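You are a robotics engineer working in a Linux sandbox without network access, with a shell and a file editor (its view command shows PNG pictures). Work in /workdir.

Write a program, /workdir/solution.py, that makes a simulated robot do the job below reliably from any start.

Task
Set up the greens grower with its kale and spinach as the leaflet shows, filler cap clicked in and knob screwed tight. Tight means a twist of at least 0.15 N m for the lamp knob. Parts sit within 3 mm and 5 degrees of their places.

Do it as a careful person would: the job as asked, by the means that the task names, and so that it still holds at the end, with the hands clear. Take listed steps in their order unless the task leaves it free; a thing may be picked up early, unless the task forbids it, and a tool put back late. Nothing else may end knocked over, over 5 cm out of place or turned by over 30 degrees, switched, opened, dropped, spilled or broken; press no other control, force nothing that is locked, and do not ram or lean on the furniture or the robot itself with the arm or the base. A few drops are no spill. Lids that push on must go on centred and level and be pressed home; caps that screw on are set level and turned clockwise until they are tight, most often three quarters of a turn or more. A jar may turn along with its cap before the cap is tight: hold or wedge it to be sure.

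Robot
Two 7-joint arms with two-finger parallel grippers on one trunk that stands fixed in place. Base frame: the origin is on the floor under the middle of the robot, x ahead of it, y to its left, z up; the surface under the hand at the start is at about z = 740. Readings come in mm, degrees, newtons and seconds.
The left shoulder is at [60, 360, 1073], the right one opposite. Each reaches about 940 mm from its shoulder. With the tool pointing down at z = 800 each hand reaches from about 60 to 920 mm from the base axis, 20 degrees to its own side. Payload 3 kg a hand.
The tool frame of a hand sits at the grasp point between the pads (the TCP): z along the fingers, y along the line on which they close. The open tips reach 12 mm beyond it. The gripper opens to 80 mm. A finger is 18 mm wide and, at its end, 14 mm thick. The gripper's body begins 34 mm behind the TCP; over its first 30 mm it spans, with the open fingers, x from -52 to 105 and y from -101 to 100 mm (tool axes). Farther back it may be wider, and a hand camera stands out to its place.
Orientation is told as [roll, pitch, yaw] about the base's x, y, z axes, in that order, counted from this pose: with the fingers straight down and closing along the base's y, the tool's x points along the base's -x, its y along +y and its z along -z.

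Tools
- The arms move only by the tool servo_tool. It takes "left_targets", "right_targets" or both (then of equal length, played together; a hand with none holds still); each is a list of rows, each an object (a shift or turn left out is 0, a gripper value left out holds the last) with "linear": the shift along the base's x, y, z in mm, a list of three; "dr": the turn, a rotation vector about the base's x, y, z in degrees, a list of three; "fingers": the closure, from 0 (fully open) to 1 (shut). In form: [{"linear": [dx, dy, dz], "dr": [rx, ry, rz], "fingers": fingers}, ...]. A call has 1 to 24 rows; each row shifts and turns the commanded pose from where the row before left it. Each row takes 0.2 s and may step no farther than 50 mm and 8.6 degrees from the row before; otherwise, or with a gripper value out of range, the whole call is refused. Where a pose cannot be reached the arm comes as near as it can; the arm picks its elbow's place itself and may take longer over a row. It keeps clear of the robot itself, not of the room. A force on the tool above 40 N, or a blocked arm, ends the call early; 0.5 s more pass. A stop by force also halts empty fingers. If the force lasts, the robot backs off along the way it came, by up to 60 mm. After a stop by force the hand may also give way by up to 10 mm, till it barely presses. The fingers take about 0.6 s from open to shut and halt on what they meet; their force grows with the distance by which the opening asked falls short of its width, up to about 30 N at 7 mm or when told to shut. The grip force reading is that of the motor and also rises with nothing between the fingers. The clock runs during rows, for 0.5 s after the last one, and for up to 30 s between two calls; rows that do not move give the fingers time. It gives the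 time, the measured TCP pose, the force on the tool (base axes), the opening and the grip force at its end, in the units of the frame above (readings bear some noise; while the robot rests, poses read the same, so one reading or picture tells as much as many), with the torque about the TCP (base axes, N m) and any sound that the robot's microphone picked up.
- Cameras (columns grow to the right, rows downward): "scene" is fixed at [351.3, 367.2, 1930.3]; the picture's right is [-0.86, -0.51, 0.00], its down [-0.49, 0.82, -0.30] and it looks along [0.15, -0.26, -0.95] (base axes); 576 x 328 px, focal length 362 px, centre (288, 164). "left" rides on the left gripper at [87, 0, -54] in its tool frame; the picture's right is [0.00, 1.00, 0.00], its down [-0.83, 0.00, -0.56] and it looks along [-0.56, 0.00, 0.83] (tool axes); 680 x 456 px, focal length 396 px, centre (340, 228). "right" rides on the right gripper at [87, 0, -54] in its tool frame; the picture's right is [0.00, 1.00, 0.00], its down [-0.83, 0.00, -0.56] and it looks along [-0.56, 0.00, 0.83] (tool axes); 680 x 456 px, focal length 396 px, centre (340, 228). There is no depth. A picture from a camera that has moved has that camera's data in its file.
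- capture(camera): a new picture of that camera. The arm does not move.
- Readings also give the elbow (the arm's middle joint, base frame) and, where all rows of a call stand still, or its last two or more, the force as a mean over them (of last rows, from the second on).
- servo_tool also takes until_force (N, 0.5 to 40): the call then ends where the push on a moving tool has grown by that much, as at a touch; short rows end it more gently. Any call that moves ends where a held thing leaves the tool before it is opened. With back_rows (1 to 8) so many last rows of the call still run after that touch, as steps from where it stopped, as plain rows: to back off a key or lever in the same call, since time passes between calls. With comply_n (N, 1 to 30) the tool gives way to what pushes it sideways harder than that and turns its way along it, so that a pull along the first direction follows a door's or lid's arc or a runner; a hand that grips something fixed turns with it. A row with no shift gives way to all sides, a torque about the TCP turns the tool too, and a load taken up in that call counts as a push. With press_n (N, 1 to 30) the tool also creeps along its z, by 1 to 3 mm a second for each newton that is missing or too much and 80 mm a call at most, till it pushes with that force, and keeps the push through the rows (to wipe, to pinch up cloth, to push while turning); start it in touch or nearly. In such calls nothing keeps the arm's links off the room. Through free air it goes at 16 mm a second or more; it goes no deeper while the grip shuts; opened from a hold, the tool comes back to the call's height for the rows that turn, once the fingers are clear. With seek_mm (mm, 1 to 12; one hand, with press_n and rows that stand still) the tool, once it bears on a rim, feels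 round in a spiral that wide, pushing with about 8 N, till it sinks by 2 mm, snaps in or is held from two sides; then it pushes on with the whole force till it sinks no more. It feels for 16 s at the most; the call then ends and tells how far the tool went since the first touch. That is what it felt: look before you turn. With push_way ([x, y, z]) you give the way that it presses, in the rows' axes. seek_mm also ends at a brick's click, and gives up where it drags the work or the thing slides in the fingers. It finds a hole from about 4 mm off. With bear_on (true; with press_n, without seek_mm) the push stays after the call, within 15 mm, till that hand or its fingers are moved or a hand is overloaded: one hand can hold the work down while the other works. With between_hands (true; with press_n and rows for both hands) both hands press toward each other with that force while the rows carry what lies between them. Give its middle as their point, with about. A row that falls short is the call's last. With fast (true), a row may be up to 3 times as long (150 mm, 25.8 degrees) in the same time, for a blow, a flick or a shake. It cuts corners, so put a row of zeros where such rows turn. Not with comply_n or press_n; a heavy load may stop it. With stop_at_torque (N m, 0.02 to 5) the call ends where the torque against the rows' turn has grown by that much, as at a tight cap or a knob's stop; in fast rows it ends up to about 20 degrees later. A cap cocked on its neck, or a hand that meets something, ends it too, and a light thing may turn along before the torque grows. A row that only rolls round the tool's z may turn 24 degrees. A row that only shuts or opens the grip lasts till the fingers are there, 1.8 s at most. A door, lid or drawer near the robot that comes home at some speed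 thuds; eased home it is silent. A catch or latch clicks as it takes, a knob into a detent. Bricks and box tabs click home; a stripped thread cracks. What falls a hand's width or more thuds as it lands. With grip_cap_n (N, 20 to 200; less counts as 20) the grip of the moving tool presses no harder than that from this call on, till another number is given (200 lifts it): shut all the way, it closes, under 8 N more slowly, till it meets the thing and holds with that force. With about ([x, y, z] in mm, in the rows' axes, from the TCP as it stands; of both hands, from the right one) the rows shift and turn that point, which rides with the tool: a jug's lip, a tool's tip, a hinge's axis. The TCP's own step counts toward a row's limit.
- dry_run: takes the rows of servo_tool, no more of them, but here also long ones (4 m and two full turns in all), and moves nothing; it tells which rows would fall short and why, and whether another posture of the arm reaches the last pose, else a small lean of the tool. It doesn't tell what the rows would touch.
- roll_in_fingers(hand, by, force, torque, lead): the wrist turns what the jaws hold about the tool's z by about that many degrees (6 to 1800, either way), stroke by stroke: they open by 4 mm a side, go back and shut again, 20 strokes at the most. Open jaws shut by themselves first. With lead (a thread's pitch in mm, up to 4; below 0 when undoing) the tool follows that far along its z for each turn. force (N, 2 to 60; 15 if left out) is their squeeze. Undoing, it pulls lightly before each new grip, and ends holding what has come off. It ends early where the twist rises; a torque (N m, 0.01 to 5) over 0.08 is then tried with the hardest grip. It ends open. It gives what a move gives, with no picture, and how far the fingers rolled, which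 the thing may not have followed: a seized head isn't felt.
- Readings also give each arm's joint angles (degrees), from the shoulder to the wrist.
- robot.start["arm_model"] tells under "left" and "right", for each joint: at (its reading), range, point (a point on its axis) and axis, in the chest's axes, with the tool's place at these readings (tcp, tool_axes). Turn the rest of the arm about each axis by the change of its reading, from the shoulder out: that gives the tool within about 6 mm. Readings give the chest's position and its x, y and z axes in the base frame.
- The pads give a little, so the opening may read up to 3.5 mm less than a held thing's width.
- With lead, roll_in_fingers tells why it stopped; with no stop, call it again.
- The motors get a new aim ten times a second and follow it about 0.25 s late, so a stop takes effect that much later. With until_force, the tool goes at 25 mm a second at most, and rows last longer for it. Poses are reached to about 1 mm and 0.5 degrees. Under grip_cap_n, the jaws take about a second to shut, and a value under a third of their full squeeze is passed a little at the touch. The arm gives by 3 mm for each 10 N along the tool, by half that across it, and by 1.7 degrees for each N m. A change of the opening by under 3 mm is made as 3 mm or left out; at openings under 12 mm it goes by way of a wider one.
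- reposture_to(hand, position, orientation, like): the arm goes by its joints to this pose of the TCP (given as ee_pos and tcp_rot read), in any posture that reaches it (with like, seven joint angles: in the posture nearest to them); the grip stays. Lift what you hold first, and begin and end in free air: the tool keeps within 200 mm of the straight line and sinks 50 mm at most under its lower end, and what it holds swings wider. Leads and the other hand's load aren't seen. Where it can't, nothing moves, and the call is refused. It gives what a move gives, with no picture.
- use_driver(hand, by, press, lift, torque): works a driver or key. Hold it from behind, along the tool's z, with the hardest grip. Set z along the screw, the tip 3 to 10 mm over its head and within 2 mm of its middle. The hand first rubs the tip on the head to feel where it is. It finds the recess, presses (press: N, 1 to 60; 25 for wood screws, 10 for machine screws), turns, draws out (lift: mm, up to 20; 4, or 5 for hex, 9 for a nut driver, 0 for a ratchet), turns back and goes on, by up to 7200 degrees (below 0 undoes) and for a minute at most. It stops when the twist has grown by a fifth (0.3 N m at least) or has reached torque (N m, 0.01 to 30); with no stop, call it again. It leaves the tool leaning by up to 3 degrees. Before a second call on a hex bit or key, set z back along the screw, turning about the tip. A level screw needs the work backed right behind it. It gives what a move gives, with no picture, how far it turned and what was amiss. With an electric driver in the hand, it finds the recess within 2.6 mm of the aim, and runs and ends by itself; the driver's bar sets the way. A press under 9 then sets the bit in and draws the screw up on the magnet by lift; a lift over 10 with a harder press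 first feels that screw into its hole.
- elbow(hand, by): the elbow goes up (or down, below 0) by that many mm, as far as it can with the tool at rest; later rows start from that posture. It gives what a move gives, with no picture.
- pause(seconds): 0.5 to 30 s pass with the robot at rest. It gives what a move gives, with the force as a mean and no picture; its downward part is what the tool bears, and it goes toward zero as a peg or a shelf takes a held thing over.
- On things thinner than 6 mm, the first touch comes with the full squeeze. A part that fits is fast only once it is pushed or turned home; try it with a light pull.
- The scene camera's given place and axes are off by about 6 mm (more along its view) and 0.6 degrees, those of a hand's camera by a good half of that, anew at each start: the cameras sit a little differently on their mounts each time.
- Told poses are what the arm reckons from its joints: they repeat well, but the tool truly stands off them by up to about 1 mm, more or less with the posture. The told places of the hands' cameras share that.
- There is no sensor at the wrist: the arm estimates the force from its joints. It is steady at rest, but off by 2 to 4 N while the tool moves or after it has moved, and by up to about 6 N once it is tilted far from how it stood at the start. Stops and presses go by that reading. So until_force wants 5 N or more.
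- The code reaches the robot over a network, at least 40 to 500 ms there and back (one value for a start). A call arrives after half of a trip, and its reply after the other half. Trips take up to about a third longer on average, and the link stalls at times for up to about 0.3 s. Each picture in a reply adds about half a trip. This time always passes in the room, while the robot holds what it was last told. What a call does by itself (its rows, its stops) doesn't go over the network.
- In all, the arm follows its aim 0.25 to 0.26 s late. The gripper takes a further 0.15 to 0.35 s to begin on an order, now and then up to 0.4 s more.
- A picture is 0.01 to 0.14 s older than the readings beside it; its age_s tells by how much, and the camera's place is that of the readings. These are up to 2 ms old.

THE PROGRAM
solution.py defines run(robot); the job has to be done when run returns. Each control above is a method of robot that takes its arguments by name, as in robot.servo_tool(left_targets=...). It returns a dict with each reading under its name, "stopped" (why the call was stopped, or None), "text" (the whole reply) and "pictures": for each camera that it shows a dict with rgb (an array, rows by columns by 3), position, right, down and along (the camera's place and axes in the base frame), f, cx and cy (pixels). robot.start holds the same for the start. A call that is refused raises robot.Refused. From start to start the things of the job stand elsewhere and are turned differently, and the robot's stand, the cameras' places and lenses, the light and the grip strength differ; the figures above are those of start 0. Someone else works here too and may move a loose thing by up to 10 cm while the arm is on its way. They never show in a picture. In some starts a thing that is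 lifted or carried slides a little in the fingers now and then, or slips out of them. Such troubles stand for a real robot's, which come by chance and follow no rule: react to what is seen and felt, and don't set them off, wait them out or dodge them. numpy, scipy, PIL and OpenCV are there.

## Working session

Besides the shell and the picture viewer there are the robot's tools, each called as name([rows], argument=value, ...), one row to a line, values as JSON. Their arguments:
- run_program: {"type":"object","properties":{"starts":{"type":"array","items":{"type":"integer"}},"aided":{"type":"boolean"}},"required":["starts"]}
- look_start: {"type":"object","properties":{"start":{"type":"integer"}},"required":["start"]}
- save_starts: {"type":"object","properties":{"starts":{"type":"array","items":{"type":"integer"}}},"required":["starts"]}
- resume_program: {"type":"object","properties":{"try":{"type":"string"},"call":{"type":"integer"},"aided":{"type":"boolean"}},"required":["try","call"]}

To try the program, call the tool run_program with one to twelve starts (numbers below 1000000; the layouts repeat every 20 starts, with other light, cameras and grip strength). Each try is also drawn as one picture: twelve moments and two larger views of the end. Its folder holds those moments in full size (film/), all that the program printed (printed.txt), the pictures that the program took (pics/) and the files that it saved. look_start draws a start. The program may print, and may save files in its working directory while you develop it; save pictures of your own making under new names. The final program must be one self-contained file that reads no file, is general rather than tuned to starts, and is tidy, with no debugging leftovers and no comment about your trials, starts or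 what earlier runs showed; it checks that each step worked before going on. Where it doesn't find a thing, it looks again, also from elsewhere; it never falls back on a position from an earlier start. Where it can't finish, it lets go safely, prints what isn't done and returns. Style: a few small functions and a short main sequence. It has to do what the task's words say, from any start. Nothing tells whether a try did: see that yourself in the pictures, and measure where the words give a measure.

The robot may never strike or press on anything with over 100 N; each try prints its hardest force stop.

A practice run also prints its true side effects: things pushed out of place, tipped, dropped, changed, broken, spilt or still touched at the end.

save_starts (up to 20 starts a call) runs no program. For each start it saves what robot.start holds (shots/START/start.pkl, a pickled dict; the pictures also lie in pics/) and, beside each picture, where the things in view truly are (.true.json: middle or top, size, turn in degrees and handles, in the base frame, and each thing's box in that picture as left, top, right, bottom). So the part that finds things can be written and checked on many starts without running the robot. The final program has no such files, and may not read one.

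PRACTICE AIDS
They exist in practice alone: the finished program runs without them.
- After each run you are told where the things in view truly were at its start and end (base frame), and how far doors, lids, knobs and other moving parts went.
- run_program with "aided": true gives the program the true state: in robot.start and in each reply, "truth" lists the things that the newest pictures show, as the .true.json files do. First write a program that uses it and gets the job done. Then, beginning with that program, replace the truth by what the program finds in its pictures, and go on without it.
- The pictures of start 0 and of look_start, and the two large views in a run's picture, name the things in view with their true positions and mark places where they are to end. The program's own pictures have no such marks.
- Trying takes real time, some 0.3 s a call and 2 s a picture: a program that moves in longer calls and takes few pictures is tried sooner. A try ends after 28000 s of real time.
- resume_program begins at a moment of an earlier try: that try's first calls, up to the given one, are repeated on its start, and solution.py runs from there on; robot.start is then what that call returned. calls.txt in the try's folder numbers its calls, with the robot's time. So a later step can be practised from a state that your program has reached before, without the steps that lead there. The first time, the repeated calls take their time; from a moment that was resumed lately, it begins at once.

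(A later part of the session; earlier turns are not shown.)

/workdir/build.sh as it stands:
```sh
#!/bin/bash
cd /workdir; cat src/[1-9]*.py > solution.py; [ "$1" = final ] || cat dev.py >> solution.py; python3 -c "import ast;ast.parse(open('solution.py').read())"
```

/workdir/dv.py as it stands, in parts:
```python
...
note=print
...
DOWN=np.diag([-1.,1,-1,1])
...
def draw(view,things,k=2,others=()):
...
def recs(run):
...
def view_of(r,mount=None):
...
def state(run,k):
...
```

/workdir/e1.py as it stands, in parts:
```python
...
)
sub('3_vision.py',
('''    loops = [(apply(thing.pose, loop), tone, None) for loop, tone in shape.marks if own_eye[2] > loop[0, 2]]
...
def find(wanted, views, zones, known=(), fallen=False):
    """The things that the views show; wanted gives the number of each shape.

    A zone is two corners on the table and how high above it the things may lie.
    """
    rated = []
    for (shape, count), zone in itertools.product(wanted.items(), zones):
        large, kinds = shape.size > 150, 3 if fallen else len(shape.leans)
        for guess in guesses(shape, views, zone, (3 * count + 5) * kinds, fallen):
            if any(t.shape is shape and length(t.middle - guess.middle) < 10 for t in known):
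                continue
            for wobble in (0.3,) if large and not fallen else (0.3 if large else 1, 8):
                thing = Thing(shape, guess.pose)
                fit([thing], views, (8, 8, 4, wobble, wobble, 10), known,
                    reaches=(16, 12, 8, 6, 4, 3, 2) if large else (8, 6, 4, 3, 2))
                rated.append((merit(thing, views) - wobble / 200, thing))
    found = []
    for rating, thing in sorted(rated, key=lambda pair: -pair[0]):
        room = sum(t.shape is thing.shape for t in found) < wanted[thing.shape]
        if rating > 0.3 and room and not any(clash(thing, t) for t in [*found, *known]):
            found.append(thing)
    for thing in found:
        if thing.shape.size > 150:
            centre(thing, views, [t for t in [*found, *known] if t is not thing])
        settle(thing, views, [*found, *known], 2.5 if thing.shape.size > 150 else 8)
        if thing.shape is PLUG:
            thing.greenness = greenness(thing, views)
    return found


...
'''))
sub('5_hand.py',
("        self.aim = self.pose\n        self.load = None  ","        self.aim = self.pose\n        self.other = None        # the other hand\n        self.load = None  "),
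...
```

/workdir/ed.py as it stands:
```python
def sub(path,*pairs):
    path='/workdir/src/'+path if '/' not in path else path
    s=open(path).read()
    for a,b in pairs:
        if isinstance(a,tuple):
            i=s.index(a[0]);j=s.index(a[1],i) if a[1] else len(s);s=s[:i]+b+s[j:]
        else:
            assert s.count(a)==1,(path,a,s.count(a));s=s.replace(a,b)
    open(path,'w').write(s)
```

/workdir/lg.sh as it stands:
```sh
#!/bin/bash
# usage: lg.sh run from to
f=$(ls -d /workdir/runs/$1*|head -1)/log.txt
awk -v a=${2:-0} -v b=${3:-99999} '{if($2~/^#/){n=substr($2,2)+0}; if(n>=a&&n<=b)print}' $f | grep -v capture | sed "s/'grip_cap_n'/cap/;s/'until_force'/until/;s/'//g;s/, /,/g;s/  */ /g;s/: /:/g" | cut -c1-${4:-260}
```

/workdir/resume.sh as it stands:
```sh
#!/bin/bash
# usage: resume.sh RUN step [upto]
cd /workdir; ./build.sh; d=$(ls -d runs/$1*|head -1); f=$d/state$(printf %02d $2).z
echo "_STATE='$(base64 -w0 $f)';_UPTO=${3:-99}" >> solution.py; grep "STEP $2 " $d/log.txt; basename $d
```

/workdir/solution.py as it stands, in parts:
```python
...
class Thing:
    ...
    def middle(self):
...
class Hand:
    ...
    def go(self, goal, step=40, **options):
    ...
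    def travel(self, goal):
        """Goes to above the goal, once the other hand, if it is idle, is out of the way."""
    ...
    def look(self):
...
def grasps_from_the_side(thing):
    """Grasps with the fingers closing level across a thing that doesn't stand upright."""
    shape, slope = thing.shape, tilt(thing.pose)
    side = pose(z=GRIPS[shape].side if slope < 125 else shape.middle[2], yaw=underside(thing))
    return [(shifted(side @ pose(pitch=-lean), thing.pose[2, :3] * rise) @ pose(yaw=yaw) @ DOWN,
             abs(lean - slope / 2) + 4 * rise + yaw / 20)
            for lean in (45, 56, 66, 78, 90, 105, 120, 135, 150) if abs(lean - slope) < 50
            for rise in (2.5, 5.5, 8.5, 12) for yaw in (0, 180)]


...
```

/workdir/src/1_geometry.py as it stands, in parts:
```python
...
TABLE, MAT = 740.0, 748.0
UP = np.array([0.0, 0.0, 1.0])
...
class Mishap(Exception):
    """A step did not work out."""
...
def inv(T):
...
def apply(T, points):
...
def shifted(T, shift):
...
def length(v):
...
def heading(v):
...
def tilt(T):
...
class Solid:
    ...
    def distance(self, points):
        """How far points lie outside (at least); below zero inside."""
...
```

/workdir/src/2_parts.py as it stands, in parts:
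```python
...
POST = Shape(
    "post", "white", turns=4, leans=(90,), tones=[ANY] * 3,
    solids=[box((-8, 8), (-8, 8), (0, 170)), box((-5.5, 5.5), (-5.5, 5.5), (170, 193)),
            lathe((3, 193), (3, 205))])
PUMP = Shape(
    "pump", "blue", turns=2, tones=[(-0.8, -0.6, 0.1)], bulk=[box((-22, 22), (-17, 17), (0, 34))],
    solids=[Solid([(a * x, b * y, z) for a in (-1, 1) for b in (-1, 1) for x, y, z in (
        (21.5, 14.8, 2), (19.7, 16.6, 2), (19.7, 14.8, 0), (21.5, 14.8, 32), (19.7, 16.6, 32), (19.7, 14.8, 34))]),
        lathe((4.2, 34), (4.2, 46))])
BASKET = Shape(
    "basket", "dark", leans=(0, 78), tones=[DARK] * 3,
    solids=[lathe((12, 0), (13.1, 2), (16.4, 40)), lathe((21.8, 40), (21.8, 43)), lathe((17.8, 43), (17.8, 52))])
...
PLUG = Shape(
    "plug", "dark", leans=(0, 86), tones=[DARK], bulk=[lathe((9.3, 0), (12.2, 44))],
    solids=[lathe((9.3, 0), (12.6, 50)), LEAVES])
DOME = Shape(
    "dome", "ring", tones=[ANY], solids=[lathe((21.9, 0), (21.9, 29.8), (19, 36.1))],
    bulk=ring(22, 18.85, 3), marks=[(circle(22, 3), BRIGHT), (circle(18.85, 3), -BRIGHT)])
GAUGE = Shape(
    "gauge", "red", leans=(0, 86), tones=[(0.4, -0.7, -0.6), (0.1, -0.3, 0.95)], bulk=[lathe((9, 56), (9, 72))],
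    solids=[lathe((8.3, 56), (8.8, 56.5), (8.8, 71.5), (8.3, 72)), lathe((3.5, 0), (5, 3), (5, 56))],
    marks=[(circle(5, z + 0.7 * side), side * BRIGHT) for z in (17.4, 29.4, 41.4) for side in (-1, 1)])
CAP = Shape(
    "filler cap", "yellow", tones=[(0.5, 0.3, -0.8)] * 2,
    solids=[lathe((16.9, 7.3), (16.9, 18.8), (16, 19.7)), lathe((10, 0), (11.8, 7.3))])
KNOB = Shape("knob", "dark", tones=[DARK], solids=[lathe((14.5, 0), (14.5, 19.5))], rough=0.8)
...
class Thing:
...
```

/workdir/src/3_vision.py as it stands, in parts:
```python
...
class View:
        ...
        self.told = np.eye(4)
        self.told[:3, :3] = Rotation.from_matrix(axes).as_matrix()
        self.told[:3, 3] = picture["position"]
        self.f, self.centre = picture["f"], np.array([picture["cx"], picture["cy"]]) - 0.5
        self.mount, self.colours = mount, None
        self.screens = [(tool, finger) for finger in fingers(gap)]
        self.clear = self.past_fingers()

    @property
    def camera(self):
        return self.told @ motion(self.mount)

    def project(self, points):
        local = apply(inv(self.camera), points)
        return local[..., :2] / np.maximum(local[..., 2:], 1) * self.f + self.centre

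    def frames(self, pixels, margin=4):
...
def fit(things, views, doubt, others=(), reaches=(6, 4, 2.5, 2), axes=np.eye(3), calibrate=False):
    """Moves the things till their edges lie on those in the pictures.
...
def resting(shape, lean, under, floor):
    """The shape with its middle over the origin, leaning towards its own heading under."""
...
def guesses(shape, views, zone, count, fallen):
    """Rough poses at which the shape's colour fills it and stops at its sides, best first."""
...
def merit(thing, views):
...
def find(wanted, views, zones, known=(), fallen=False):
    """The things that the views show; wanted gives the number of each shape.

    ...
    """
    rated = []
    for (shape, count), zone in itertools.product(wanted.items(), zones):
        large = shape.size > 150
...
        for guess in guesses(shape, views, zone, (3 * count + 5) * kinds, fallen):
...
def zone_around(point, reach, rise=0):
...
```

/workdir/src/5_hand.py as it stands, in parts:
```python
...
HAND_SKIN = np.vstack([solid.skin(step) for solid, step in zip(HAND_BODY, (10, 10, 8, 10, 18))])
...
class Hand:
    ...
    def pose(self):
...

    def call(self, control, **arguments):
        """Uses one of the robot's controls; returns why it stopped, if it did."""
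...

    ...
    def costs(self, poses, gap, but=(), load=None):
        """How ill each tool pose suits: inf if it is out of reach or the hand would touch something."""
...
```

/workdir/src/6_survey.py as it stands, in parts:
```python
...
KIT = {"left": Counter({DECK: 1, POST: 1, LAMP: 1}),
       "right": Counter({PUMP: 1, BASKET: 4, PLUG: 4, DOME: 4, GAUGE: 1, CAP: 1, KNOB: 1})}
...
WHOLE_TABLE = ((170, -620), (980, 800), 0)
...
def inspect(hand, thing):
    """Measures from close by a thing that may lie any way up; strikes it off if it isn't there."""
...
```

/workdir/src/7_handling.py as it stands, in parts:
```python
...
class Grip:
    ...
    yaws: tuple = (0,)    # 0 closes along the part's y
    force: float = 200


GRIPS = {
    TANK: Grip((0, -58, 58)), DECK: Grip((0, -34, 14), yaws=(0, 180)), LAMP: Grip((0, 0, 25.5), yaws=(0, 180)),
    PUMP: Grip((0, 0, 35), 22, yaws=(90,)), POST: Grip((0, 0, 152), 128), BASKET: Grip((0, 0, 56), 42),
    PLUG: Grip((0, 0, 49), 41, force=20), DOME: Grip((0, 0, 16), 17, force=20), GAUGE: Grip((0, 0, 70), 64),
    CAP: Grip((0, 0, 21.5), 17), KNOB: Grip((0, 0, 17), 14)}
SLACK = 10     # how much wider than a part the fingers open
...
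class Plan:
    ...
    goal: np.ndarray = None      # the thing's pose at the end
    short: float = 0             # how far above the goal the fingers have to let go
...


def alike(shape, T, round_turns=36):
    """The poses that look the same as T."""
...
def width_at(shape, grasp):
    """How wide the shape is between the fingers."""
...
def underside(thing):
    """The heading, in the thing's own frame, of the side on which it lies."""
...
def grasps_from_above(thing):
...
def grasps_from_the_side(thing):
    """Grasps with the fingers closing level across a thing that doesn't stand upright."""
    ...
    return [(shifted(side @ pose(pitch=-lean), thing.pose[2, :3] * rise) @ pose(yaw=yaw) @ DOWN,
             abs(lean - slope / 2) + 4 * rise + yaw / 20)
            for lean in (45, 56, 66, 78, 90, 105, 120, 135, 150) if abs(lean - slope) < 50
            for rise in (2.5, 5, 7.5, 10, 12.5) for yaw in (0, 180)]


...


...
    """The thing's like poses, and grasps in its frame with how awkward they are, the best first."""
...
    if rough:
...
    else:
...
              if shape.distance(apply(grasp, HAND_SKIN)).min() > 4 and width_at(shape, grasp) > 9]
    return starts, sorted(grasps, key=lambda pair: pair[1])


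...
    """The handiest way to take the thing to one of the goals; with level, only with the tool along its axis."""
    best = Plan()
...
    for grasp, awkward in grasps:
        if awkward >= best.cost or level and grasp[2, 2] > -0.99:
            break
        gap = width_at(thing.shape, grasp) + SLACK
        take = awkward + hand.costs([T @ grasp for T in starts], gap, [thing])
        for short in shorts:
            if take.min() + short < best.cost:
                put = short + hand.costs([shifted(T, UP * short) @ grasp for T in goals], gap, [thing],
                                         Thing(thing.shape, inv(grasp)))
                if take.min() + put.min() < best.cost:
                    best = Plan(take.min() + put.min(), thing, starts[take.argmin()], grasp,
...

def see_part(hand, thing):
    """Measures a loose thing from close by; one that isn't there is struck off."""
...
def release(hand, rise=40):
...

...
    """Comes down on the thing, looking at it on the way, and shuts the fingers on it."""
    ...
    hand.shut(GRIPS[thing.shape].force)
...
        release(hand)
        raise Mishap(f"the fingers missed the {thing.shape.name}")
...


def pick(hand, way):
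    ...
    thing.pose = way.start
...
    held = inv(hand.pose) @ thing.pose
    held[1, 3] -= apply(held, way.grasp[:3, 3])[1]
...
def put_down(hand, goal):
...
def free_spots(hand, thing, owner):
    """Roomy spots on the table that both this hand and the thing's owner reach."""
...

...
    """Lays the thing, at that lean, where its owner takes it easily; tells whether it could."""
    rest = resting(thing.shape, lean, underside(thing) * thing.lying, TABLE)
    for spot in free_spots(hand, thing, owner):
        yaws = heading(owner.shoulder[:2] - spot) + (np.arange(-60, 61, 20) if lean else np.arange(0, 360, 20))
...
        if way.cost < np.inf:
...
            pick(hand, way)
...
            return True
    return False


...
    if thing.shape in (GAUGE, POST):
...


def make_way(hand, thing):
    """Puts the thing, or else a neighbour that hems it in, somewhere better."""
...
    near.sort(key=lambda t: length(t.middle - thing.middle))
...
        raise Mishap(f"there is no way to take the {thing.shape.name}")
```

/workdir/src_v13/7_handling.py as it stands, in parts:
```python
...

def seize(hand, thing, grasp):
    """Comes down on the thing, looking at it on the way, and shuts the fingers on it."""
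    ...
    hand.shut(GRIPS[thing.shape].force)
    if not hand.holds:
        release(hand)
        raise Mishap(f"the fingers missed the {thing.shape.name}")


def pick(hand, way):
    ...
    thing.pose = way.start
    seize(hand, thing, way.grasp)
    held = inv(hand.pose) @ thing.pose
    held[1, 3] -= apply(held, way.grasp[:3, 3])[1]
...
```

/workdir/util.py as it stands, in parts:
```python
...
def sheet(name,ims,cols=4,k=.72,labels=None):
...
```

View /workdir/v/a.png

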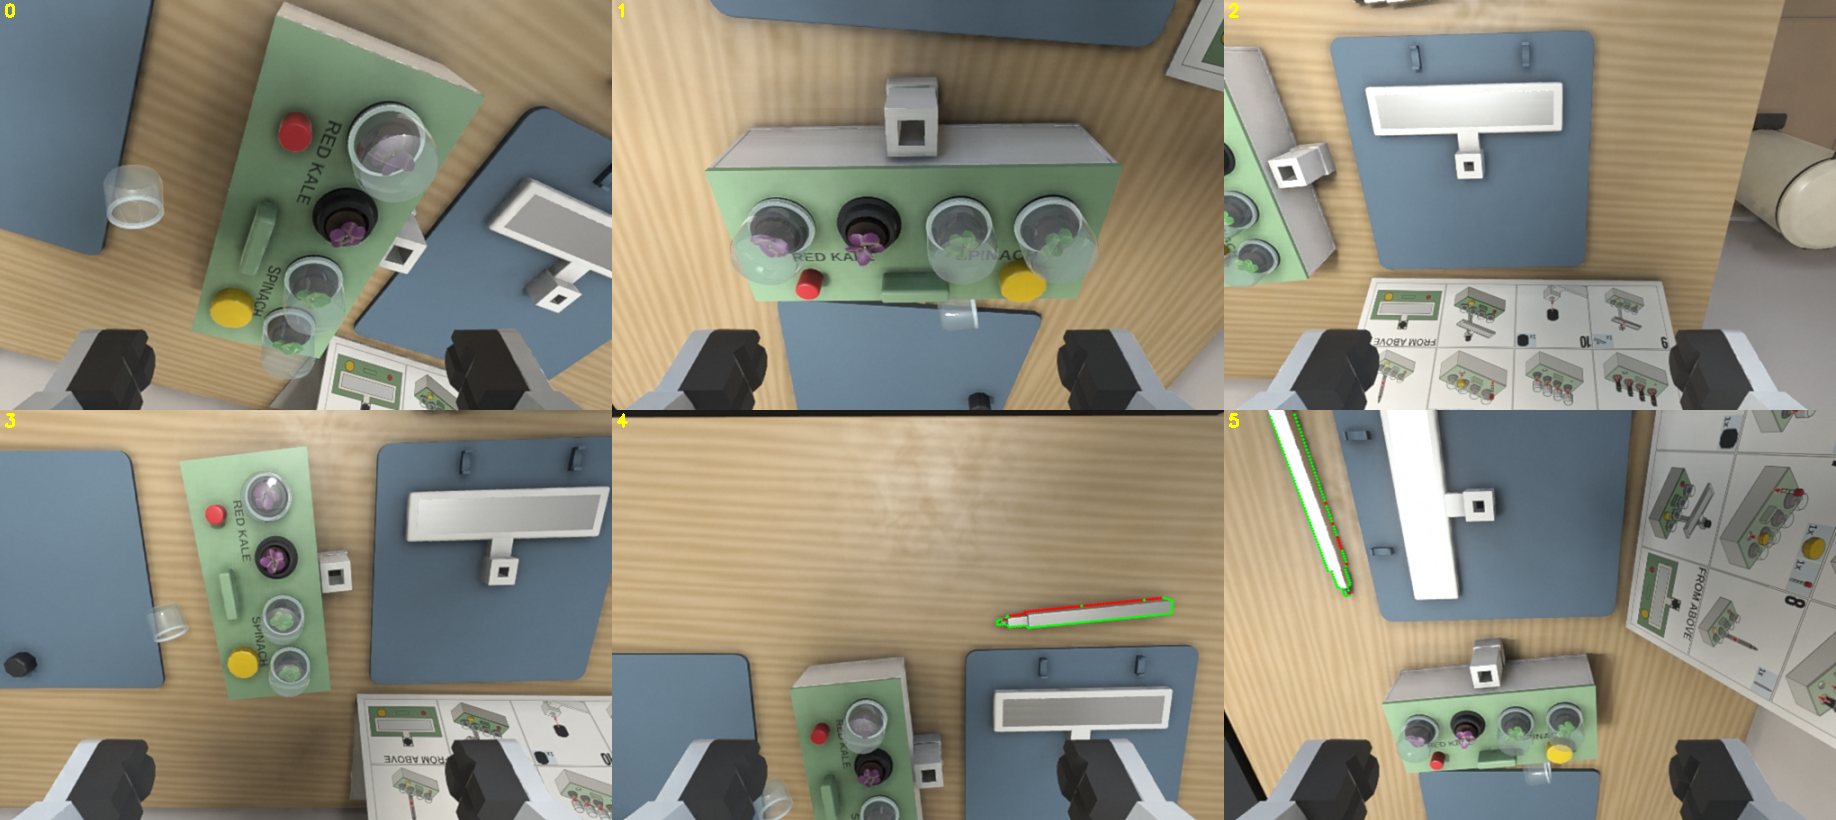

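```bash
cd /workdir && python3 - <<'E'
from ed import sub
sub('3_vision.py',("large, kinds = shape.size > 150, 3 if fallen else len(shape.leans)","large = shape.size > 150\n        kinds = 3 if fallen and not large else len(shape.leans)"))
sub('7_handling.py',
("for rise in (2.5, 5.5, 8.5, 12) for yaw","for rise in (2.5, 5, 7.5, 10, 12.5) for yaw"),
("    short: float = 0             # how far above the goal the fingers have to let go\n",
 "    short: float = 0             # how far above the goal the fingers have to let go\n    rough: bool = False          # whether the thing may turn as the fingers shut\n"),
(("def ways_to_hold","def see_part"),'''def rough_grasps(thing):
    """Grasps from every side, which squeeze the thing square but serve to carry it clear."""
    for yaw, lean in itertools.product(range(0, 360, 15), (0, 25, -25)):
        tool = pose(*thing.middle, yaw=yaw, pitch=lean) @ DOWN
        width = width_at(thing.shape, inv(thing.pose) @ tool)
        for rise in (3, 8, 17):
            grasp = inv(thing.pose) @ shifted(tool, UP * rise)
            if width < 60 and width_at(thing.shape, grasp) > 0.97 * width:
                yield grasp, 3 * width + 2 * rise + abs(lean)


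def ways_to_hold(thing, rough):
    """The thing's like poses, and grasps in its frame with how awkward they are, the best first."""
    shape, starts = thing.shape, alike(thing.shape, thing.pose)
    if rough:
        starts, grasps = [thing.pose], rough_grasps(thing)
    elif thing.lying and GRIPS[shape].side:
        starts, grasps = [T for T in starts if length(T[2] - thing.pose[2]) < 0.15], grasps_from_the_side(thing)
    else:
        grasps = grasps_from_above(thing)
    grasps = [(grasp, awkward) for grasp, awkward in grasps
              if shape.distance(apply(grasp, HAND_SKIN)).min() > 4 and width_at(shape, grasp) > 9]
    return starts, sorted(grasps, key=lambda pair: pair[1])


def plan(hand, thing, goals, shorts=(0,), level=False, rough=False):
    """The handiest way to take the thing to one of the goals; with level, only with the tool along its axis."""
    best = Plan()
    starts, grasps = ways_to_hold(thing, rough)
    for grasp, awkward in grasps:
        if awkward >= best.cost or level and grasp[2, 2] > -0.99:
            break
        gap = width_at(thing.shape, grasp) + SLACK
        take = awkward + hand.costs([T @ grasp for T in starts], gap, [thing])
        for short in shorts:
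            if take.min() + short < best.cost:
                put = short + hand.costs([shifted(T, UP * short) @ grasp for T in goals], gap, [thing],
                                         Thing(thing.shape, inv(grasp)))
                if take.min() + put.min() < best.cost:
                    best = Plan(take.min() + put.min(), thing, starts[take.argmin()], grasp,
                                goals[put.argmin()], short, rough)
    return best


'''),
("def seize(hand, thing, grasp):","def seize(hand, thing, grasp, rough=False):"),
('''    if not hand.holds:
        release(hand)
        raise Mishap(f"the fingers missed the {thing.shape.name}")
''','''    if not (8 if rough else max(hand.width - 5, 1.5)) < hand.gap < hand.width + 2.5:
        release(hand)
        raise Mishap(f"the fingers missed the {thing.shape.name}")
    hand.width = hand.gap
'''),
("    seize(hand, thing, way.grasp)\n    held","    seize(hand, thing, way.grasp, way.rough)\n    held"),
(("def set_aside",None),'''def set_aside(hand, thing, owner, lean, rough):
    """Lays the thing, at that lean, where its owner takes it easily; tells whether it could."""
    rest = resting(thing.shape, lean, underside(thing) * thing.lying, TABLE)
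    for spot in free_spots(hand, thing, owner):
        yaws = heading(owner.shoulder[:2] - spot) + (np.arange(-60, 61, 20) if lean else np.arange(0, 360, 20))
        way = plan(hand, thing, [pose(*spot, yaw=yaw) @ rest for yaw in yaws], (0, 3), rough=rough)
        if way.cost < np.inf:
            note("aside", hand.side, thing.shape.name, round(tilt(thing.pose)), "to", round(lean), rough, spot)
            pick(hand, way)
            inspect(owner, put_down(hand, shifted(way.goal, UP * way.short)))
            return True
    return False


def tidy_up(thing, owner):
    """Stands the thing up on a free spot, or else lays it there; tells whether either hand could."""
    leans = [0, 90] if thing.lying else [0]
    if thing.shape in (GAUGE, POST):
        leans = [max(thing.shape.leans)]
    ways = [(lean, False) for lean in leans] + [(tilt(thing.pose) * thing.lying, True)]
    return any(set_aside(hand, thing, owner, *way) for hand in (owner, owner.other) for way in ways)


def make_way(hand, thing):
    """Puts the thing, or else a neighbour that hems it in, somewhere better."""
    near = [t for t in hand.scene.loose if length(t.middle - thing.middle) < 60 + t.shape.size / 2]
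    near.sort(key=lambda t: length(t.middle - thing.middle))
    if not any(tidy_up(t, hand if t.shape in KIT[hand.side] else hand.other) for t in near):
        raise Mishap(f"there is no way to take the {thing.shape.name}")
'''))
sub('5_hand.py',(("    @property\n    def holds","    def call"),""))
E
cat > t5.py <<'E'
from dv import *
import dv,time
R=recs('013_start49')
sc,L,R_=state('013_start49',11);V=[view_of(R[n]) for n in (262,264)];sc.highest=830
F=find({DOME:1},V,[WHOLE_TABLE],sc.things,True)
sc.loose=[x for x in sc.loose if x.shape is not DOME]+F
dv.pick=lambda h,w:print('pick',w.cost,(w.start@w.grasp).round(2),width_at(w.thing.shape,w.grasp))
dv.put_down=lambda h,g:print('put',g.round(2));dv.inspect=lambda *a:0
t0=time.time();make_way(R_,F[0]);print(time.time()-t0)
# flips in free space
spot=next(free_spots(R_,F[0],R_))
for sh in (PUMP,BASKET,PLUG,DOME,GAUGE,CAP,KNOB):
  for lean in (50,90,145,180):
    out=[]
    for yaw in (0,90,180,270):
        t=Thing(sh,pose(*spot,yaw=yaw)@resting(sh,lean,0,TABLE));sc.loose=[t];log=[]
        dv.note=lambda *a:log.append(a[1][0]+str(a[5])+'r'*a[6]);dv.pick=lambda h,w:log.append(round(w.cost));dv.put_down=lambda h,g:0
        tidy_up(t,R_);out.append(log)
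    print(sh.name,lean,out)
E
time python3 t5.py
```

```text
aside right dome 90 to 90 True [338. 126.]
pick 125.99573408156445 [[ 2.6000e-01 -9.7000e-01  0.0000e+00  6.5055e+02]
 [-9.7000e-01 -2.6000e-01  0.0000e+00 -7.4460e+01]
 [-0.0000e+00  0.0000e+00 -1.0000e+00  7.6541e+02]
 [ 0.0000e+00  0.0000e+00  0.0000e+00  1.0000e+00]] 36.299141515643555
put [[  0.     0.    -1.   356.05]
 [  0.    -1.    -0.   126.06]
 [ -1.    -0.    -0.   761.94]
 [  0.     0.     0.     1.  ]]
3.543846845626831
pump 50 [['r0', 54], ['r90', 59], ['r0', 50], ['r0', 45]]
pump 90 [['r90', 66], ['r90', 41], ['r90', 59], ['r90', 63]]
pump 145 [['r90', 93], ['r90', 67], ['r90', 86], ['r90', 90]]
pump 180 [['r180r', 118], ['r180r', 121], ['r180r', 112], ['r180r', 109]]
basket 50 [['r0', 60], ['r0', 94], ['r0', 48], ['r0', 45]]
basket 90 [['r0', 89], ['r0', 148], ['r90', 59], ['r0', 85]]
basket 145 [['r90', 71], ['r90', 65], ['r90', 83], ['r90', 85]]
basket 180 [['r180r', 108], ['r180r', 110], ['r180r', 102], ['r180r', 103]]
plug 50 [['r0', 54], ['r0', 94], ['r0', 48], ['r0', 45]]
plug 90 [['r0', 100], ['r90', 51], ['r0', 152], ['r0', 97]]
plug 145 [['r90', 74], ['r90', 68], ['r90', 86], ['r90', 88]]
plug 180 [['r180r', 122], ['r180r', 128], ['r180r', 113], ['r180r', 114]]
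dome 50 [['r0', 51], ['r0', 95], ['r0', 48], ['r0', 45]]
dome 90 [['r90', 66], ['r90', 41], ['r90', 59], ['r90', 63]]
dome 145 [['r90', 86], ['r90', 65], ['r90', 84], ['r90', 86]]
dome 180 [['r180r', 143], ['r180r', 146], ['r180r', 137], ['r180r', 138]]
gauge 50 [['r86', 74], ['r86', 71], ['r86', 79], ['r86', 80]]
gauge 90 [['r86', 86], ['r86', 60], ['r86', 78], ['r86', 77]]
gauge 145 [['r86', 104], ['r86', 98], ['r86', 116], ['r86', 122]]
gauge 180 [['r180r', 61], ['r180r', 60], ['r180r', 63], ['r180r', 64]]
filler cap 50 [['r0', 51], ['r0', 94], ['r0', 48], ['r0', 45]]
filler cap 90 [['r90', 66], ['r90', 41], ['r90', 59], ['r90', 63]]
filler cap 145 [['r90', 86], ['r90', 65], ['r90', 84], ['r90', 86]]
filler cap 180 [['r180r', 123], ['r180r', 126], ['r180r', 118], ['r180r', 119]]
knob 50 [['r0', 54], ['r0', 98], ['r0', 51], ['r0', 48]]
knob 90 [['r90', 66], ['r90', 41], ['r90', 60], ['r90', 63]]
knob 145 [['r90', 96], ['r90', 67], ['r90', 86], ['r90', 86]]
knob 180 [['r180r', 109], ['r180r', 112], ['r180r', 103], ['r180r', 104]]
real	6m9.916s
user	6m10.884s
sys	0m2.927s
```

```bash
cd /workdir && python3 - <<'E'
from ed import sub
sub('7_handling.py',
('''             abs(lean - slope / 2) + 4 * rise + yaw / 20)
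            for lean in (45, 56, 66, 78, 90, 105, 120, 135, 150) if abs(lean - slope) < 50
''','''             abs(lean - slope / 2) + 4 * rise)
            for lean in slope - np.array([54, 45, 34, 24, 12, 0, -20])
'''),
('''    leans = [0, 90] if thing.lying else [0]
    if thing.shape in (GAUGE, POST):
        leans = [max(thing.shape.leans)]
''','''    if thing.shape in (GAUGE, POST):
        leans = [max(thing.shape.leans)]
    elif tilt(thing.pose) > 125:
        leans = [90, 105]
    else:
        leans = GRIPS[thing.shape].stands + (90,) * int(thing.lying)
'''),
("    force: float = 200\n","    force: float = 200\n    stands: tuple = (0, 14, 27)     # leans from which it rights itself when let go\n"),
("BASKET: Grip((0, 0, 56), 42),\n    PLUG: Grip((0, 0, 49), 41, force=20), DOME: Grip((0, 0, 16), 17, force=20), GAUGE: Grip((0, 0, 70), 64),\n    CAP: Grip((0, 0, 21.5), 17), KNOB: Grip((0, 0, 17), 14)}",
 "BASKET: Grip((0, 0, 56), 42, stands=(0,)),\n    PLUG: Grip((0, 0, 49), 41, force=20, stands=(0,)), DOME: Grip((0, 0, 16), 20, force=20),\n    GAUGE: Grip((0, 0, 70), 64), CAP: Grip((0, 0, 21.5), 17), KNOB: Grip((0, 0, 17), 14)}"),
("rest = resting(thing.shape, lean, underside(thing) * thing.lying, TABLE)","rest = resting(thing.shape, lean, underside(thing), TABLE)"),
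("(np.arange(-60, 61, 20) if lean else np.arange(0, 360, 20))","(np.arange(-60, 61, 20) if lean > 45 else np.arange(0, 360, 20))"),
("    return any(set_aside(hand, thing, owner, *way) for hand in (owner, owner.other) for way in ways)","    return any(set_aside(hand, thing, owner, *way) for hand in (owner, owner.other) for way in ways)"),
)
E
sed -i 's/for sh in (PUMP,BASKET,PLUG,DOME,GAUGE,CAP,KNOB)/for sh in (PUMP,BASKET,DOME,CAP,KNOB)/;s/for lean in (50,90,145,180)/for lean in (90,180)/' t5.py; time python3 t5.py | tail -10
```

```text
pump 90 [['r14', 68], ['r14', 39], ['r14', 57], ['r14', 61]]
pump 180 [['r105', 90], ['r105', 72], ['r105', 90], ['r105', 72]]
basket 90 [['r0', 80], ['r0', 46], ['r0', 63], ['r0', 72]]
basket 180 [['r105', 65], ['r105', 65], ['r105', 65], ['r105', 65]]
dome 90 [['r14', 68], ['r14', 40], ['r14', 59], ['r14', 63]]
dome 180 [['r105', 77], ['r105', 77], ['r105', 77], ['r105', 77]]
filler cap 90 [['r14', 71], ['r14', 65], ['r14', 83], ['r14', 67]]
filler cap 180 [['r105', 115], ['r105', 115], ['r105', 115], ['r105', 115]]
knob 90 [['r14', 91], ['r14', 75], ['r14', 93], ['r14', 87]]
knob 180 [['r105', 118], ['r105', 118], ['r105', 118], ['r105', 118]]
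real	5m0.173s
user	4m59.227s
sys	0m1.200s
```

```bash
cd /workdir && cat > exp1.py <<'E'
def _lay(hand,thing,lean):
    for spot in free_spots(hand,thing,hand):
        rest=resting(thing.shape,lean,underside(thing),TABLE)
        goals=[pose(*spot,yaw=y)@rest for y in range(0,360,30)]
        if not thing.lying: goals=[g for G in goals for g in alike(thing.shape,G@pose(yaw=-underside(thing)),4)]+[pose(*spot,yaw=y)@resting(thing.shape,lean,0,TABLE) for y in range(0,360,30)]
        way=plan(hand,thing,goals,(0,4,10))
        if way.cost<np.inf:
            note('lay',thing.shape.name,lean,way.short);pick(hand,way);inspect(hand,put_down(hand,shifted(way.goal,UP*way.short)));return hand.scene.loose[-1]
    note('cannot lay',thing.shape.name,lean);return thing
def _EXP(L,R):
    sc=L.scene;sc.highest=TABLE+90
    for sh,leans in((KNOB,(75,145)),(CAP,(80,150)),(DOME,(75,150)),(GAUGE,(60,))):
        t=next(t for t in sc.loose if t.shape is sh)
        try:
            for lean in leans:
                if sh is KNOB and t.lying and t.pose[:2,2]@(t.middle[:2]-R.shoulder[:2])>0: pass
                t=_lay(R,t,lean)
            R.travel(pose(*t.middle[:2],t.middle[2]+65)@DOWN);R.go(pose(*t.middle[:2],t.middle[2]+65)@DOWN);R.look()
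        except Mishap as m: note('MISHAP',m)
E
grep "STEP 1[34] " runs/013_start44/log.txt; ./resume.sh 013_start44 13 16; cat exp1.py >> solution.py
```

```text
407 STEP 13 dome after call 286
432 STEP 14 gauge after call 305
407 STEP 13 dome after call 286
013_start44
```

resume_program(try="013_start44", call=286)

```text
start 44: the program ran to its end; ended at 611 s after 130 calls; force stops 0; side effects: grower dome a on the floor; picture: runs/014_start44/film.png
truly, at the start (base frame, mm): grower tank middle [584.0, 53.0, 775.0], turned -8.0 degrees; water pump middle [763.0, -132.0, 771.0], turned -90.0 degrees; planting deck middle [733.0, 404.0, 765.0], turned -93.0 degrees; net basket middle [543.0, -132.0, 774.0], turned -90.0 degrees; kale plug middle [637.0, -135.0, 773.0], turned -55.0 degrees; clear dome middle [691.0, -132.0, 767.0], turned -90.0 degrees; net basket middle [543.0, -204.0, 774.0], turned -90.0 degrees; kale plug middle [624.0, -198.0, 773.0], turned -137.0 degrees; clear dome middle [691.0, -204.0, 767.0], turned -90.0 degrees; net basket middle [542.0, -296.0, 774.0], turned -116.0 degrees; spinach plug middle [626.0, -379.0, 773.0], turned -104.0 degrees; clear dome middle [691.0, -276.0, 767.0], turned -90.0 degrees; net basket middle [508.0, -375.0, 774.0], turned 156.0 degrees; spinach plug middle [639.0, -320.0, 773.0], turned -115.0 degrees; clear dome middle [686.0, -379.0, 767.0], turned -59.0 degrees; water gauge middle [763.0, -348.0, 784.0], turned -90.0 degrees
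truly, at the end (base frame, mm): grower tank middle [584.0, 53.0, 775.0], turned -8.0 degrees; water pump middle [578.0, 12.0, 770.0], turned -8.0 degrees; planting deck middle [582.0, 36.0, 820.0], turned -8.0 degrees; net basket middle [556.0, 58.0, 801.0], turned -87.0 degrees; kale plug middle [495.0, 65.0, 804.0], turned -28.0 degrees; clear dome middle [228.0, -302.0, 22.0], turned 30.0 degrees; net basket middle [495.0, 66.0, 801.0], turned -58.0 degrees; kale plug middle [555.0, 58.0, 804.0], turned -118.0 degrees; clear dome middle [555.0, 58.0, 837.0], turned -87.0 degrees; net basket middle [615.0, 49.0, 801.0], turned -94.0 degrees; spinach plug middle [675.0, 42.0, 804.0], turned -71.0 degrees; clear dome middle [615.0, 49.0, 837.0], turned -70.0 degrees; net basket middle [674.0, 42.0, 801.0], turned -171.0 degrees; spinach plug middle [615.0, 48.0, 804.0], turned -83.0 degrees; clear dome middle [495.0, 65.0, 837.0], turned -28.0 degrees; water gauge middle [763.0, -348.0, 784.0], turned -90.0 degrees
EXC TypeError('cannot unpack non-iterable int object')
```

```bash
cd /workdir; grep -v "^[0-9]*    #\|  fit" runs/014_start44/log.txt | cut -c1-220 | head -50; python3 -c "
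from dv import *
R=recs('014_start44');ns=list(R);print(ns)
sheet('a',[view_of(R[n]).rgb.astype(np.uint8) for n in ns[:30]],6,.5,ns)
"
```

```text
0 lay knob 75 0
444 inspect ('kno', 348, 120, 757, 75, 0.0) ('kno', 346, 122, 755, 86, 0.98)
444 lay knob 145 4
480 inspect ('kno', 348, 120, 760, 145, 0.0) ('kno', 347, 133, 750, 0, 0.86)
486 lay filler cap 80 4
524 inspect ('fil', 338, 10, 761, 80, 0.0) ('fil', 339, 13, 758, 108, 0.65)
524 lay filler cap 150 4
561 inspect ('fil', 338, 10, 761, 150, 0.0) ('fil', 333, 25, 749, 0, 0.44)
565 lay dome 75 10
580 MISHAP the robot refused: it found no way there; nothing moved
580 lay gauge 60 4
591 MISHAP the fingers missed the gauge
591 STEP 13 dome after call 403
591 MISHAP no dome is in sight
591 RECOVER 404 after call 403
611 seated dome [ 0.  -0.5 -0.5] 0.9 0.58 0.09
611 stock True [('dom', 924, 147, 770, 115, 0.43)]
611 Traceback (most recent call last):
  File "solution.py", line 1725, in run
    try: (_resume if _STATE else _run)(_Proxy(robot))
         ~~~~~~~~~~~~~~~~~~~~~~~~~~~~~^^^^^^^^^^^^^^^
  File "solution.py", line 1711, in _resume
    assemble(*H)
    ~~~~~~~~^^^^
  File "solution.py", line 1592, in assemble
    (recover if troubled else install)(left if seat.shape in KIT["left"] else right, seat)
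    ~~~~~~~~~~~~~~~~~~~~~~~~~~~~~~~~~~^^^^^^^^^^^^^^^^^^^^^^^^^^^^^^^^^^^^^^^^^^^^^^^^^^^^
  File "solution.py", line 1697, in recover
    return _recover(hand,seat)
  File "solution.py", line 1577, in recover
    take_stock(hand, views, 0)
    ~~~~~~~~~~^^^^^^^^^^^^^^^^
  File "solution.py", line 1021, in take_stock
    search(hand, views, fallen=True)
    ~~~~~~^^^^^^^^^^^^^^^^^^^^^^^^^^
  File "solution.py", line 1011, in search
    inspect(hand, thing)
    ~~~~~~~^^^^^^^^^^^^^
  File "solution.py", line 992, in inspect
    scene.loose += find({thing.shape: 1}, views, zones, scene.things, fallen=True)
                   ~~~~^^^^^^^^^^^^^^^^^^^^^^^^^^^^^^^^^^^^^^^^^^^^^^^^^^^^^^^^^^^
  File "solution.py", line 1674, in find
    try: return _find(*a,**k)
                ~~~~~^^^^^^^^
  File "solution.py", line 604, in find
    for guess in guesses(shape, views, zone, (3 * count + 5) * kinds, fallen):
                 ~~~~~~~^^^^^^^^^^^^^^^^^^^^^^^^^^^^^^^^^^^^^^^^^^^^^^^^^^^^^
  File "solution.py", line 517, in guesses
    volume = [colour_level(views, shape.colour, low - radius * CELL, size + 2 * radius, z + rise)
              ~~~~~~~~~~~~^^^^^^^^^^^^^^^^^^^^^^^^^^^^^^^^^^^^^^^^^^^^^^^^^^^^^^^^^^^^^^^^^^^^^^^
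[291, 298, 306, 308, 310, 314, 328, 330, 332, 335, 340, 347, 355, 357, 359, 363, 377, 379, 381, 384, 389, 399, 408, 410, 412, 414, 416]
```

View /workdir/v/a.png

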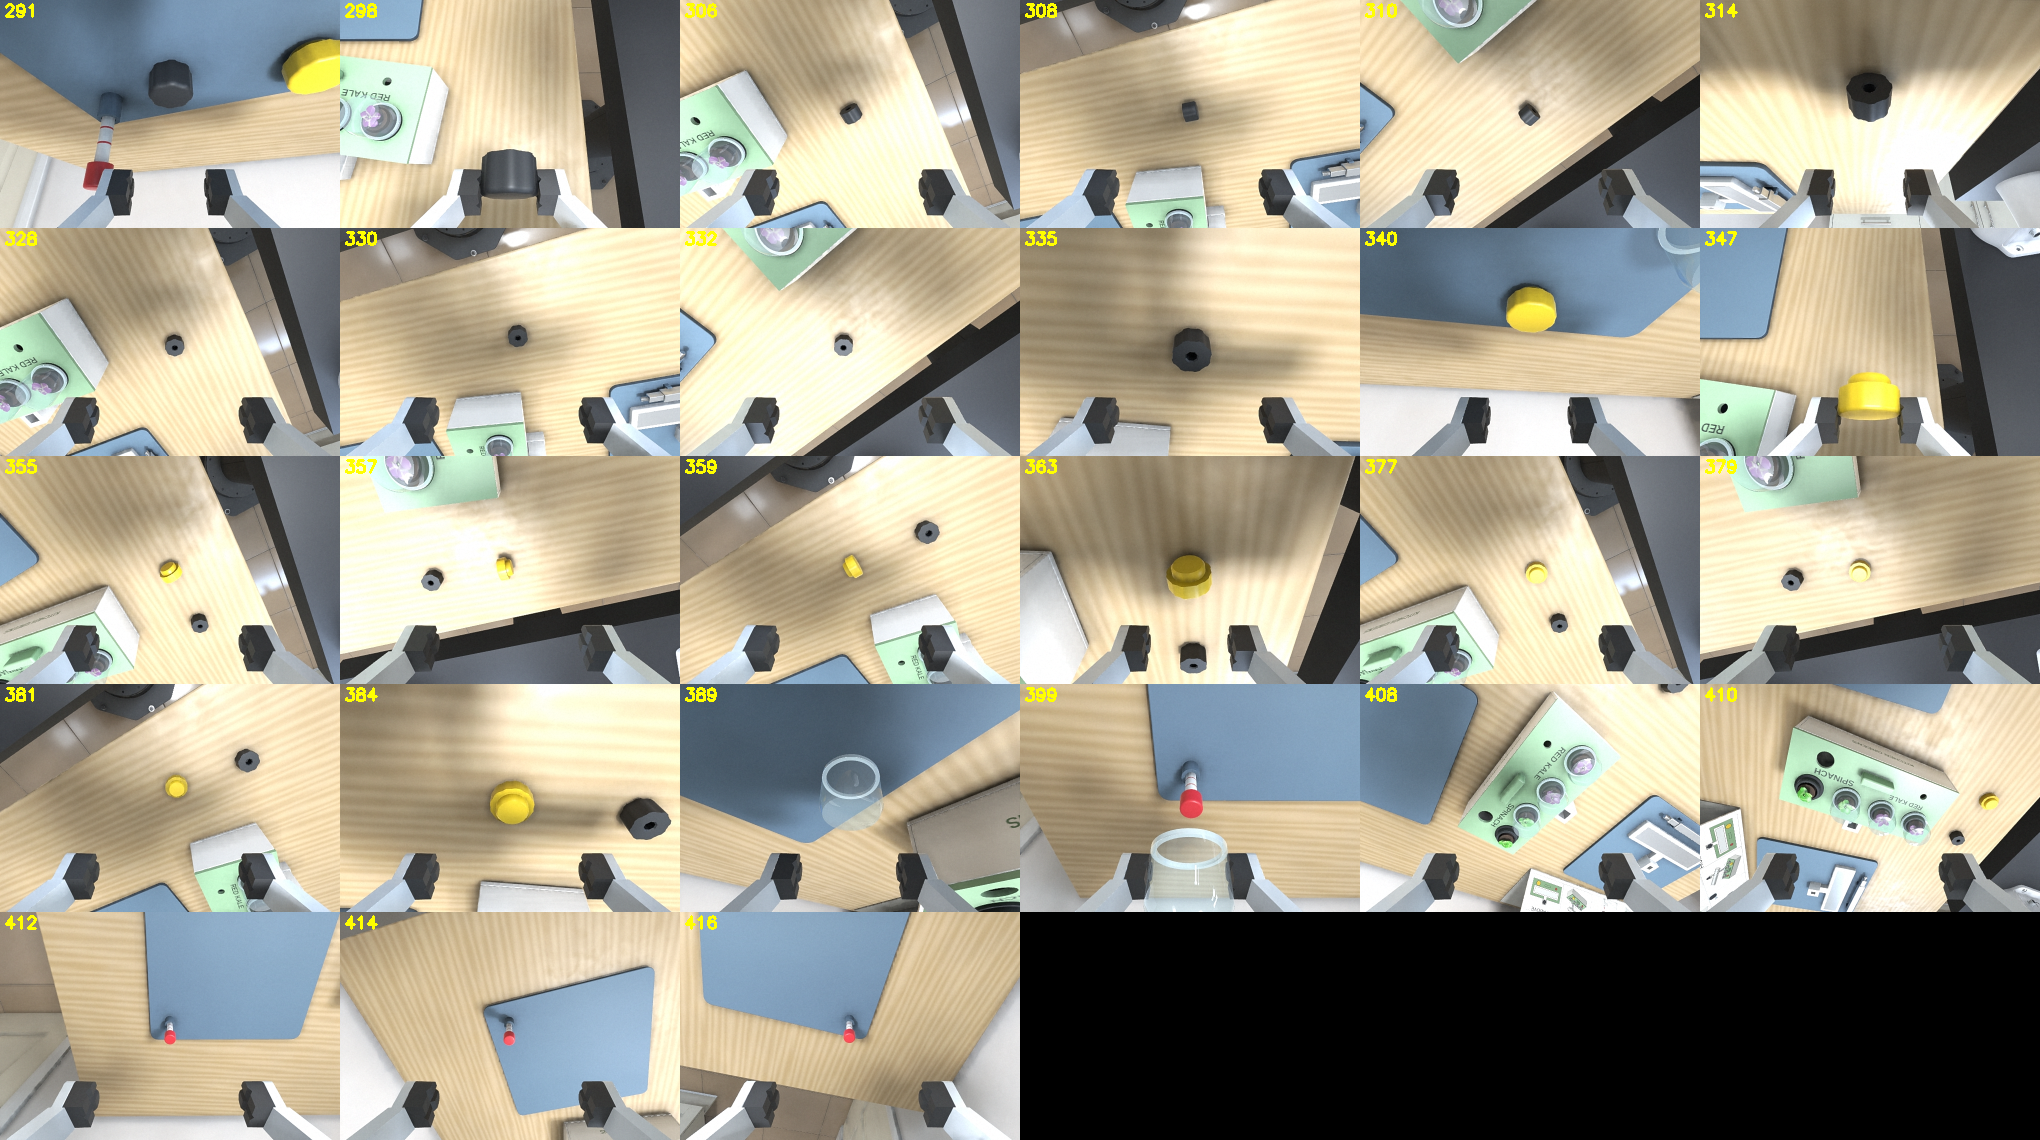

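```bash
cd /workdir && ./lg.sh 014_start44 388 398 200; grep -B3 -A1 REFUSED runs/013_start50/log.txt | head -6 | cut -c1-200;  grep -B3 -A1 REFUSED runs/013_start61/log.txt | head -6| cut -c1-200; cat > t6.py <<'E'
from dv import *
R=recs('014_start44')
for ns,mid in (((377,379,381),(333,25)),((355,357,359),(339,13))):
    V=[view_of(R[n]) for n in ns];rated=[]
    for g in guesses(CAP,V,zone_around(np.array(mid,float),45),24,True):
        for w in (1,8):
            t=Thing(CAP,g.pose);fit([t],V,(8,8,4,w,w,10),reaches=(8,6,4,3,2));rated.append((round(merit(t,V),2),round(tilt(g.pose)),round(tilt(t.pose)),round(t.support,2),round(t.bottom),t))
    rated.sort(key=lambda r:-r[0]);print([r[:5] for r in rated[:8]]);print([r[:5] for r in rated if r[1]==180])
    t=[r for r in rated if r[1]==(180 if ns[0]==377 else 90)][0][5]
    ims=[draw(v,[t],5)[(228-50)*5:(228+50)*5,(340-60)*5:(340+60)*5] for v in V]+(ims if ns[0]==355 else [])
sheet('a',ims,3,1)
E
python3 t6.py
```

```text
572 #388 servo r {n:3,d:[0.0,0.0,-117.2]} [691.2,-134.1,826.3] [0.1,-14.1,42.5] F [0.9,-0.7,-1.2] g 53.7 0.1 
572 fit dome [389] d [-0.49 0.23 -0.27] [-0. 0. 0.] sup 0.97
574 #390 servo r {n:1,d:[-0.5,0.2,-30.3]} [690.3,-134.2,796.0] [0.1,-14.0,42.5] F [-0.4,-0.1,-2.1] g 53.7 0.0 
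576 #391 servo r {until:8,n:6,d:[0.0,0.0,-30.0]} [690.6,-133.9,766.2] [0.1,-14.0,42.5] F [-0.8,-1.6,-0.2] g 53.7 0.2 
578 #392 servo r {cap:20,n:2,d:[0,0,0],f:1.0} [690.2,-134.1,765.2] [0.1,-14.0,42.5] F [0.0,-1.2,-1.0] g 41.6 16.4 
579 #393 servo r {n:3,d:[0.0,0.0,30.0]} [690.1,-134.6,795.8] [0.1,-14.0,42.5] F [-0.7,-1.6,-1.9] g 41.6 17.1 
580 #394 servo r {n:4,d:[0.0,0.0,147.5]} [689.8,-134.6,942.6] [0.1,-13.9,42.5] F [2.0,-1.6,-1.2] g 41.6 16.6 
580 #395 REFUSED reposture_to it found no way there; nothing moved
580 MISHAP the robot refused:it found no way there; nothing moved
580 lay gauge 60 4
582 #396 repos r {} [762.4,-350.7,943.7] [-0.1,0.1,0.3] F [0.1,-1.3,-0.1] g 41.6 16.7 
583 #397 servo r {n:1,d:[0,0,0],f:0.66} [762.4,-350.6,943.6] [0.0,0.2,0.1] F [0.6,-1.1,0.0] g 41.6 16.8 
584 #398 servo r {n:2,d:[0.0,0.0,-65.9]} [762.3,-350.6,878.0] [0.0,0.1,0.1] F [1.4,-0.5,-0.1] g 41.6 17.0 
552    #389 repos l {} [562.0, 11.6, 1044.3] [6.9, 87.6, -90.5] F [1.4, -0.7, -3.8] g 15.6 40.8  
553    #390 servo l {'n': 3, 'd': [0.0, 0.0, -92.0]} [562.1, 11.6, 952.8] [2.6, 87.8, -94.9] F [1.1, -1.2, -4.0] g 15.6 41.1  
553 watch 0 239.2401852105355
553    #391 REFUSED reposture_to it found no way there; nothing moved
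553 MISHAP the robot refused: it found no way there; nothing moved
--
319    #221 repos r {} [482.3, 17.3, 945.0] [-0.3, 62.0, 76.4] F [1.9, -0.3, 0.2] g 24.0 19.8  
320    #222 servo r {'n': 2, 'd': [0.0, 0.0, -55.0]} [482.3, 17.1, 890.3] [-0.3, 61.9, 76.5] F [0.7, -0.4, 1.2] g 24.0 19.8  
320 watch 15 67.64052581258358
320    #223 REFUSED reposture_to it found no way there; nothing moved
320 MISHAP the robot refused: it found no way there; nothing moved
--
[(np.float64(0.51), 0, 0, np.float64(0.99), 736), (np.float64(0.5), 0, 1, np.float64(0.97), 736), (np.float64(0.47), 180, 179, np.float64(0.99), 742), (np.float64(0.46), 180, 180, np.float64(0.98), 742), (np.float64(0.41), 50, 44, np.float64(0.81), 734), (np.float64(0.41), 50, 49, np.float64(0.79), 733), (np.float64(0.4), 50, 50, np.float64(0.77), 733), (np.float64(0.39), 50, 50, np.float64(0.78), 734)]
[(np.float64(0.47), 180, 179, np.float64(0.99), 742), (np.float64(0.46), 180, 180, np.float64(0.98), 742)]
[(np.float64(0.55), 115, 108, np.float64(0.67), 739), (np.float64(0.42), 115, 115, np.float64(0.52), 739), (np.float64(0.37), 50, 45, np.float64(0.49), 741), (np.float64(0.35), 90, 90, np.float64(0.48), 741), (np.float64(0.34), 50, 50, np.float64(0.45), 740), (np.float64(0.34), 90, 84, np.float64(0.46), 741), (np.float64(0.34), 90, 90, np.float64(0.46), 741), (np.float64(0.33), 90, 90, np.float64(0.43), 740)]
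[]
```

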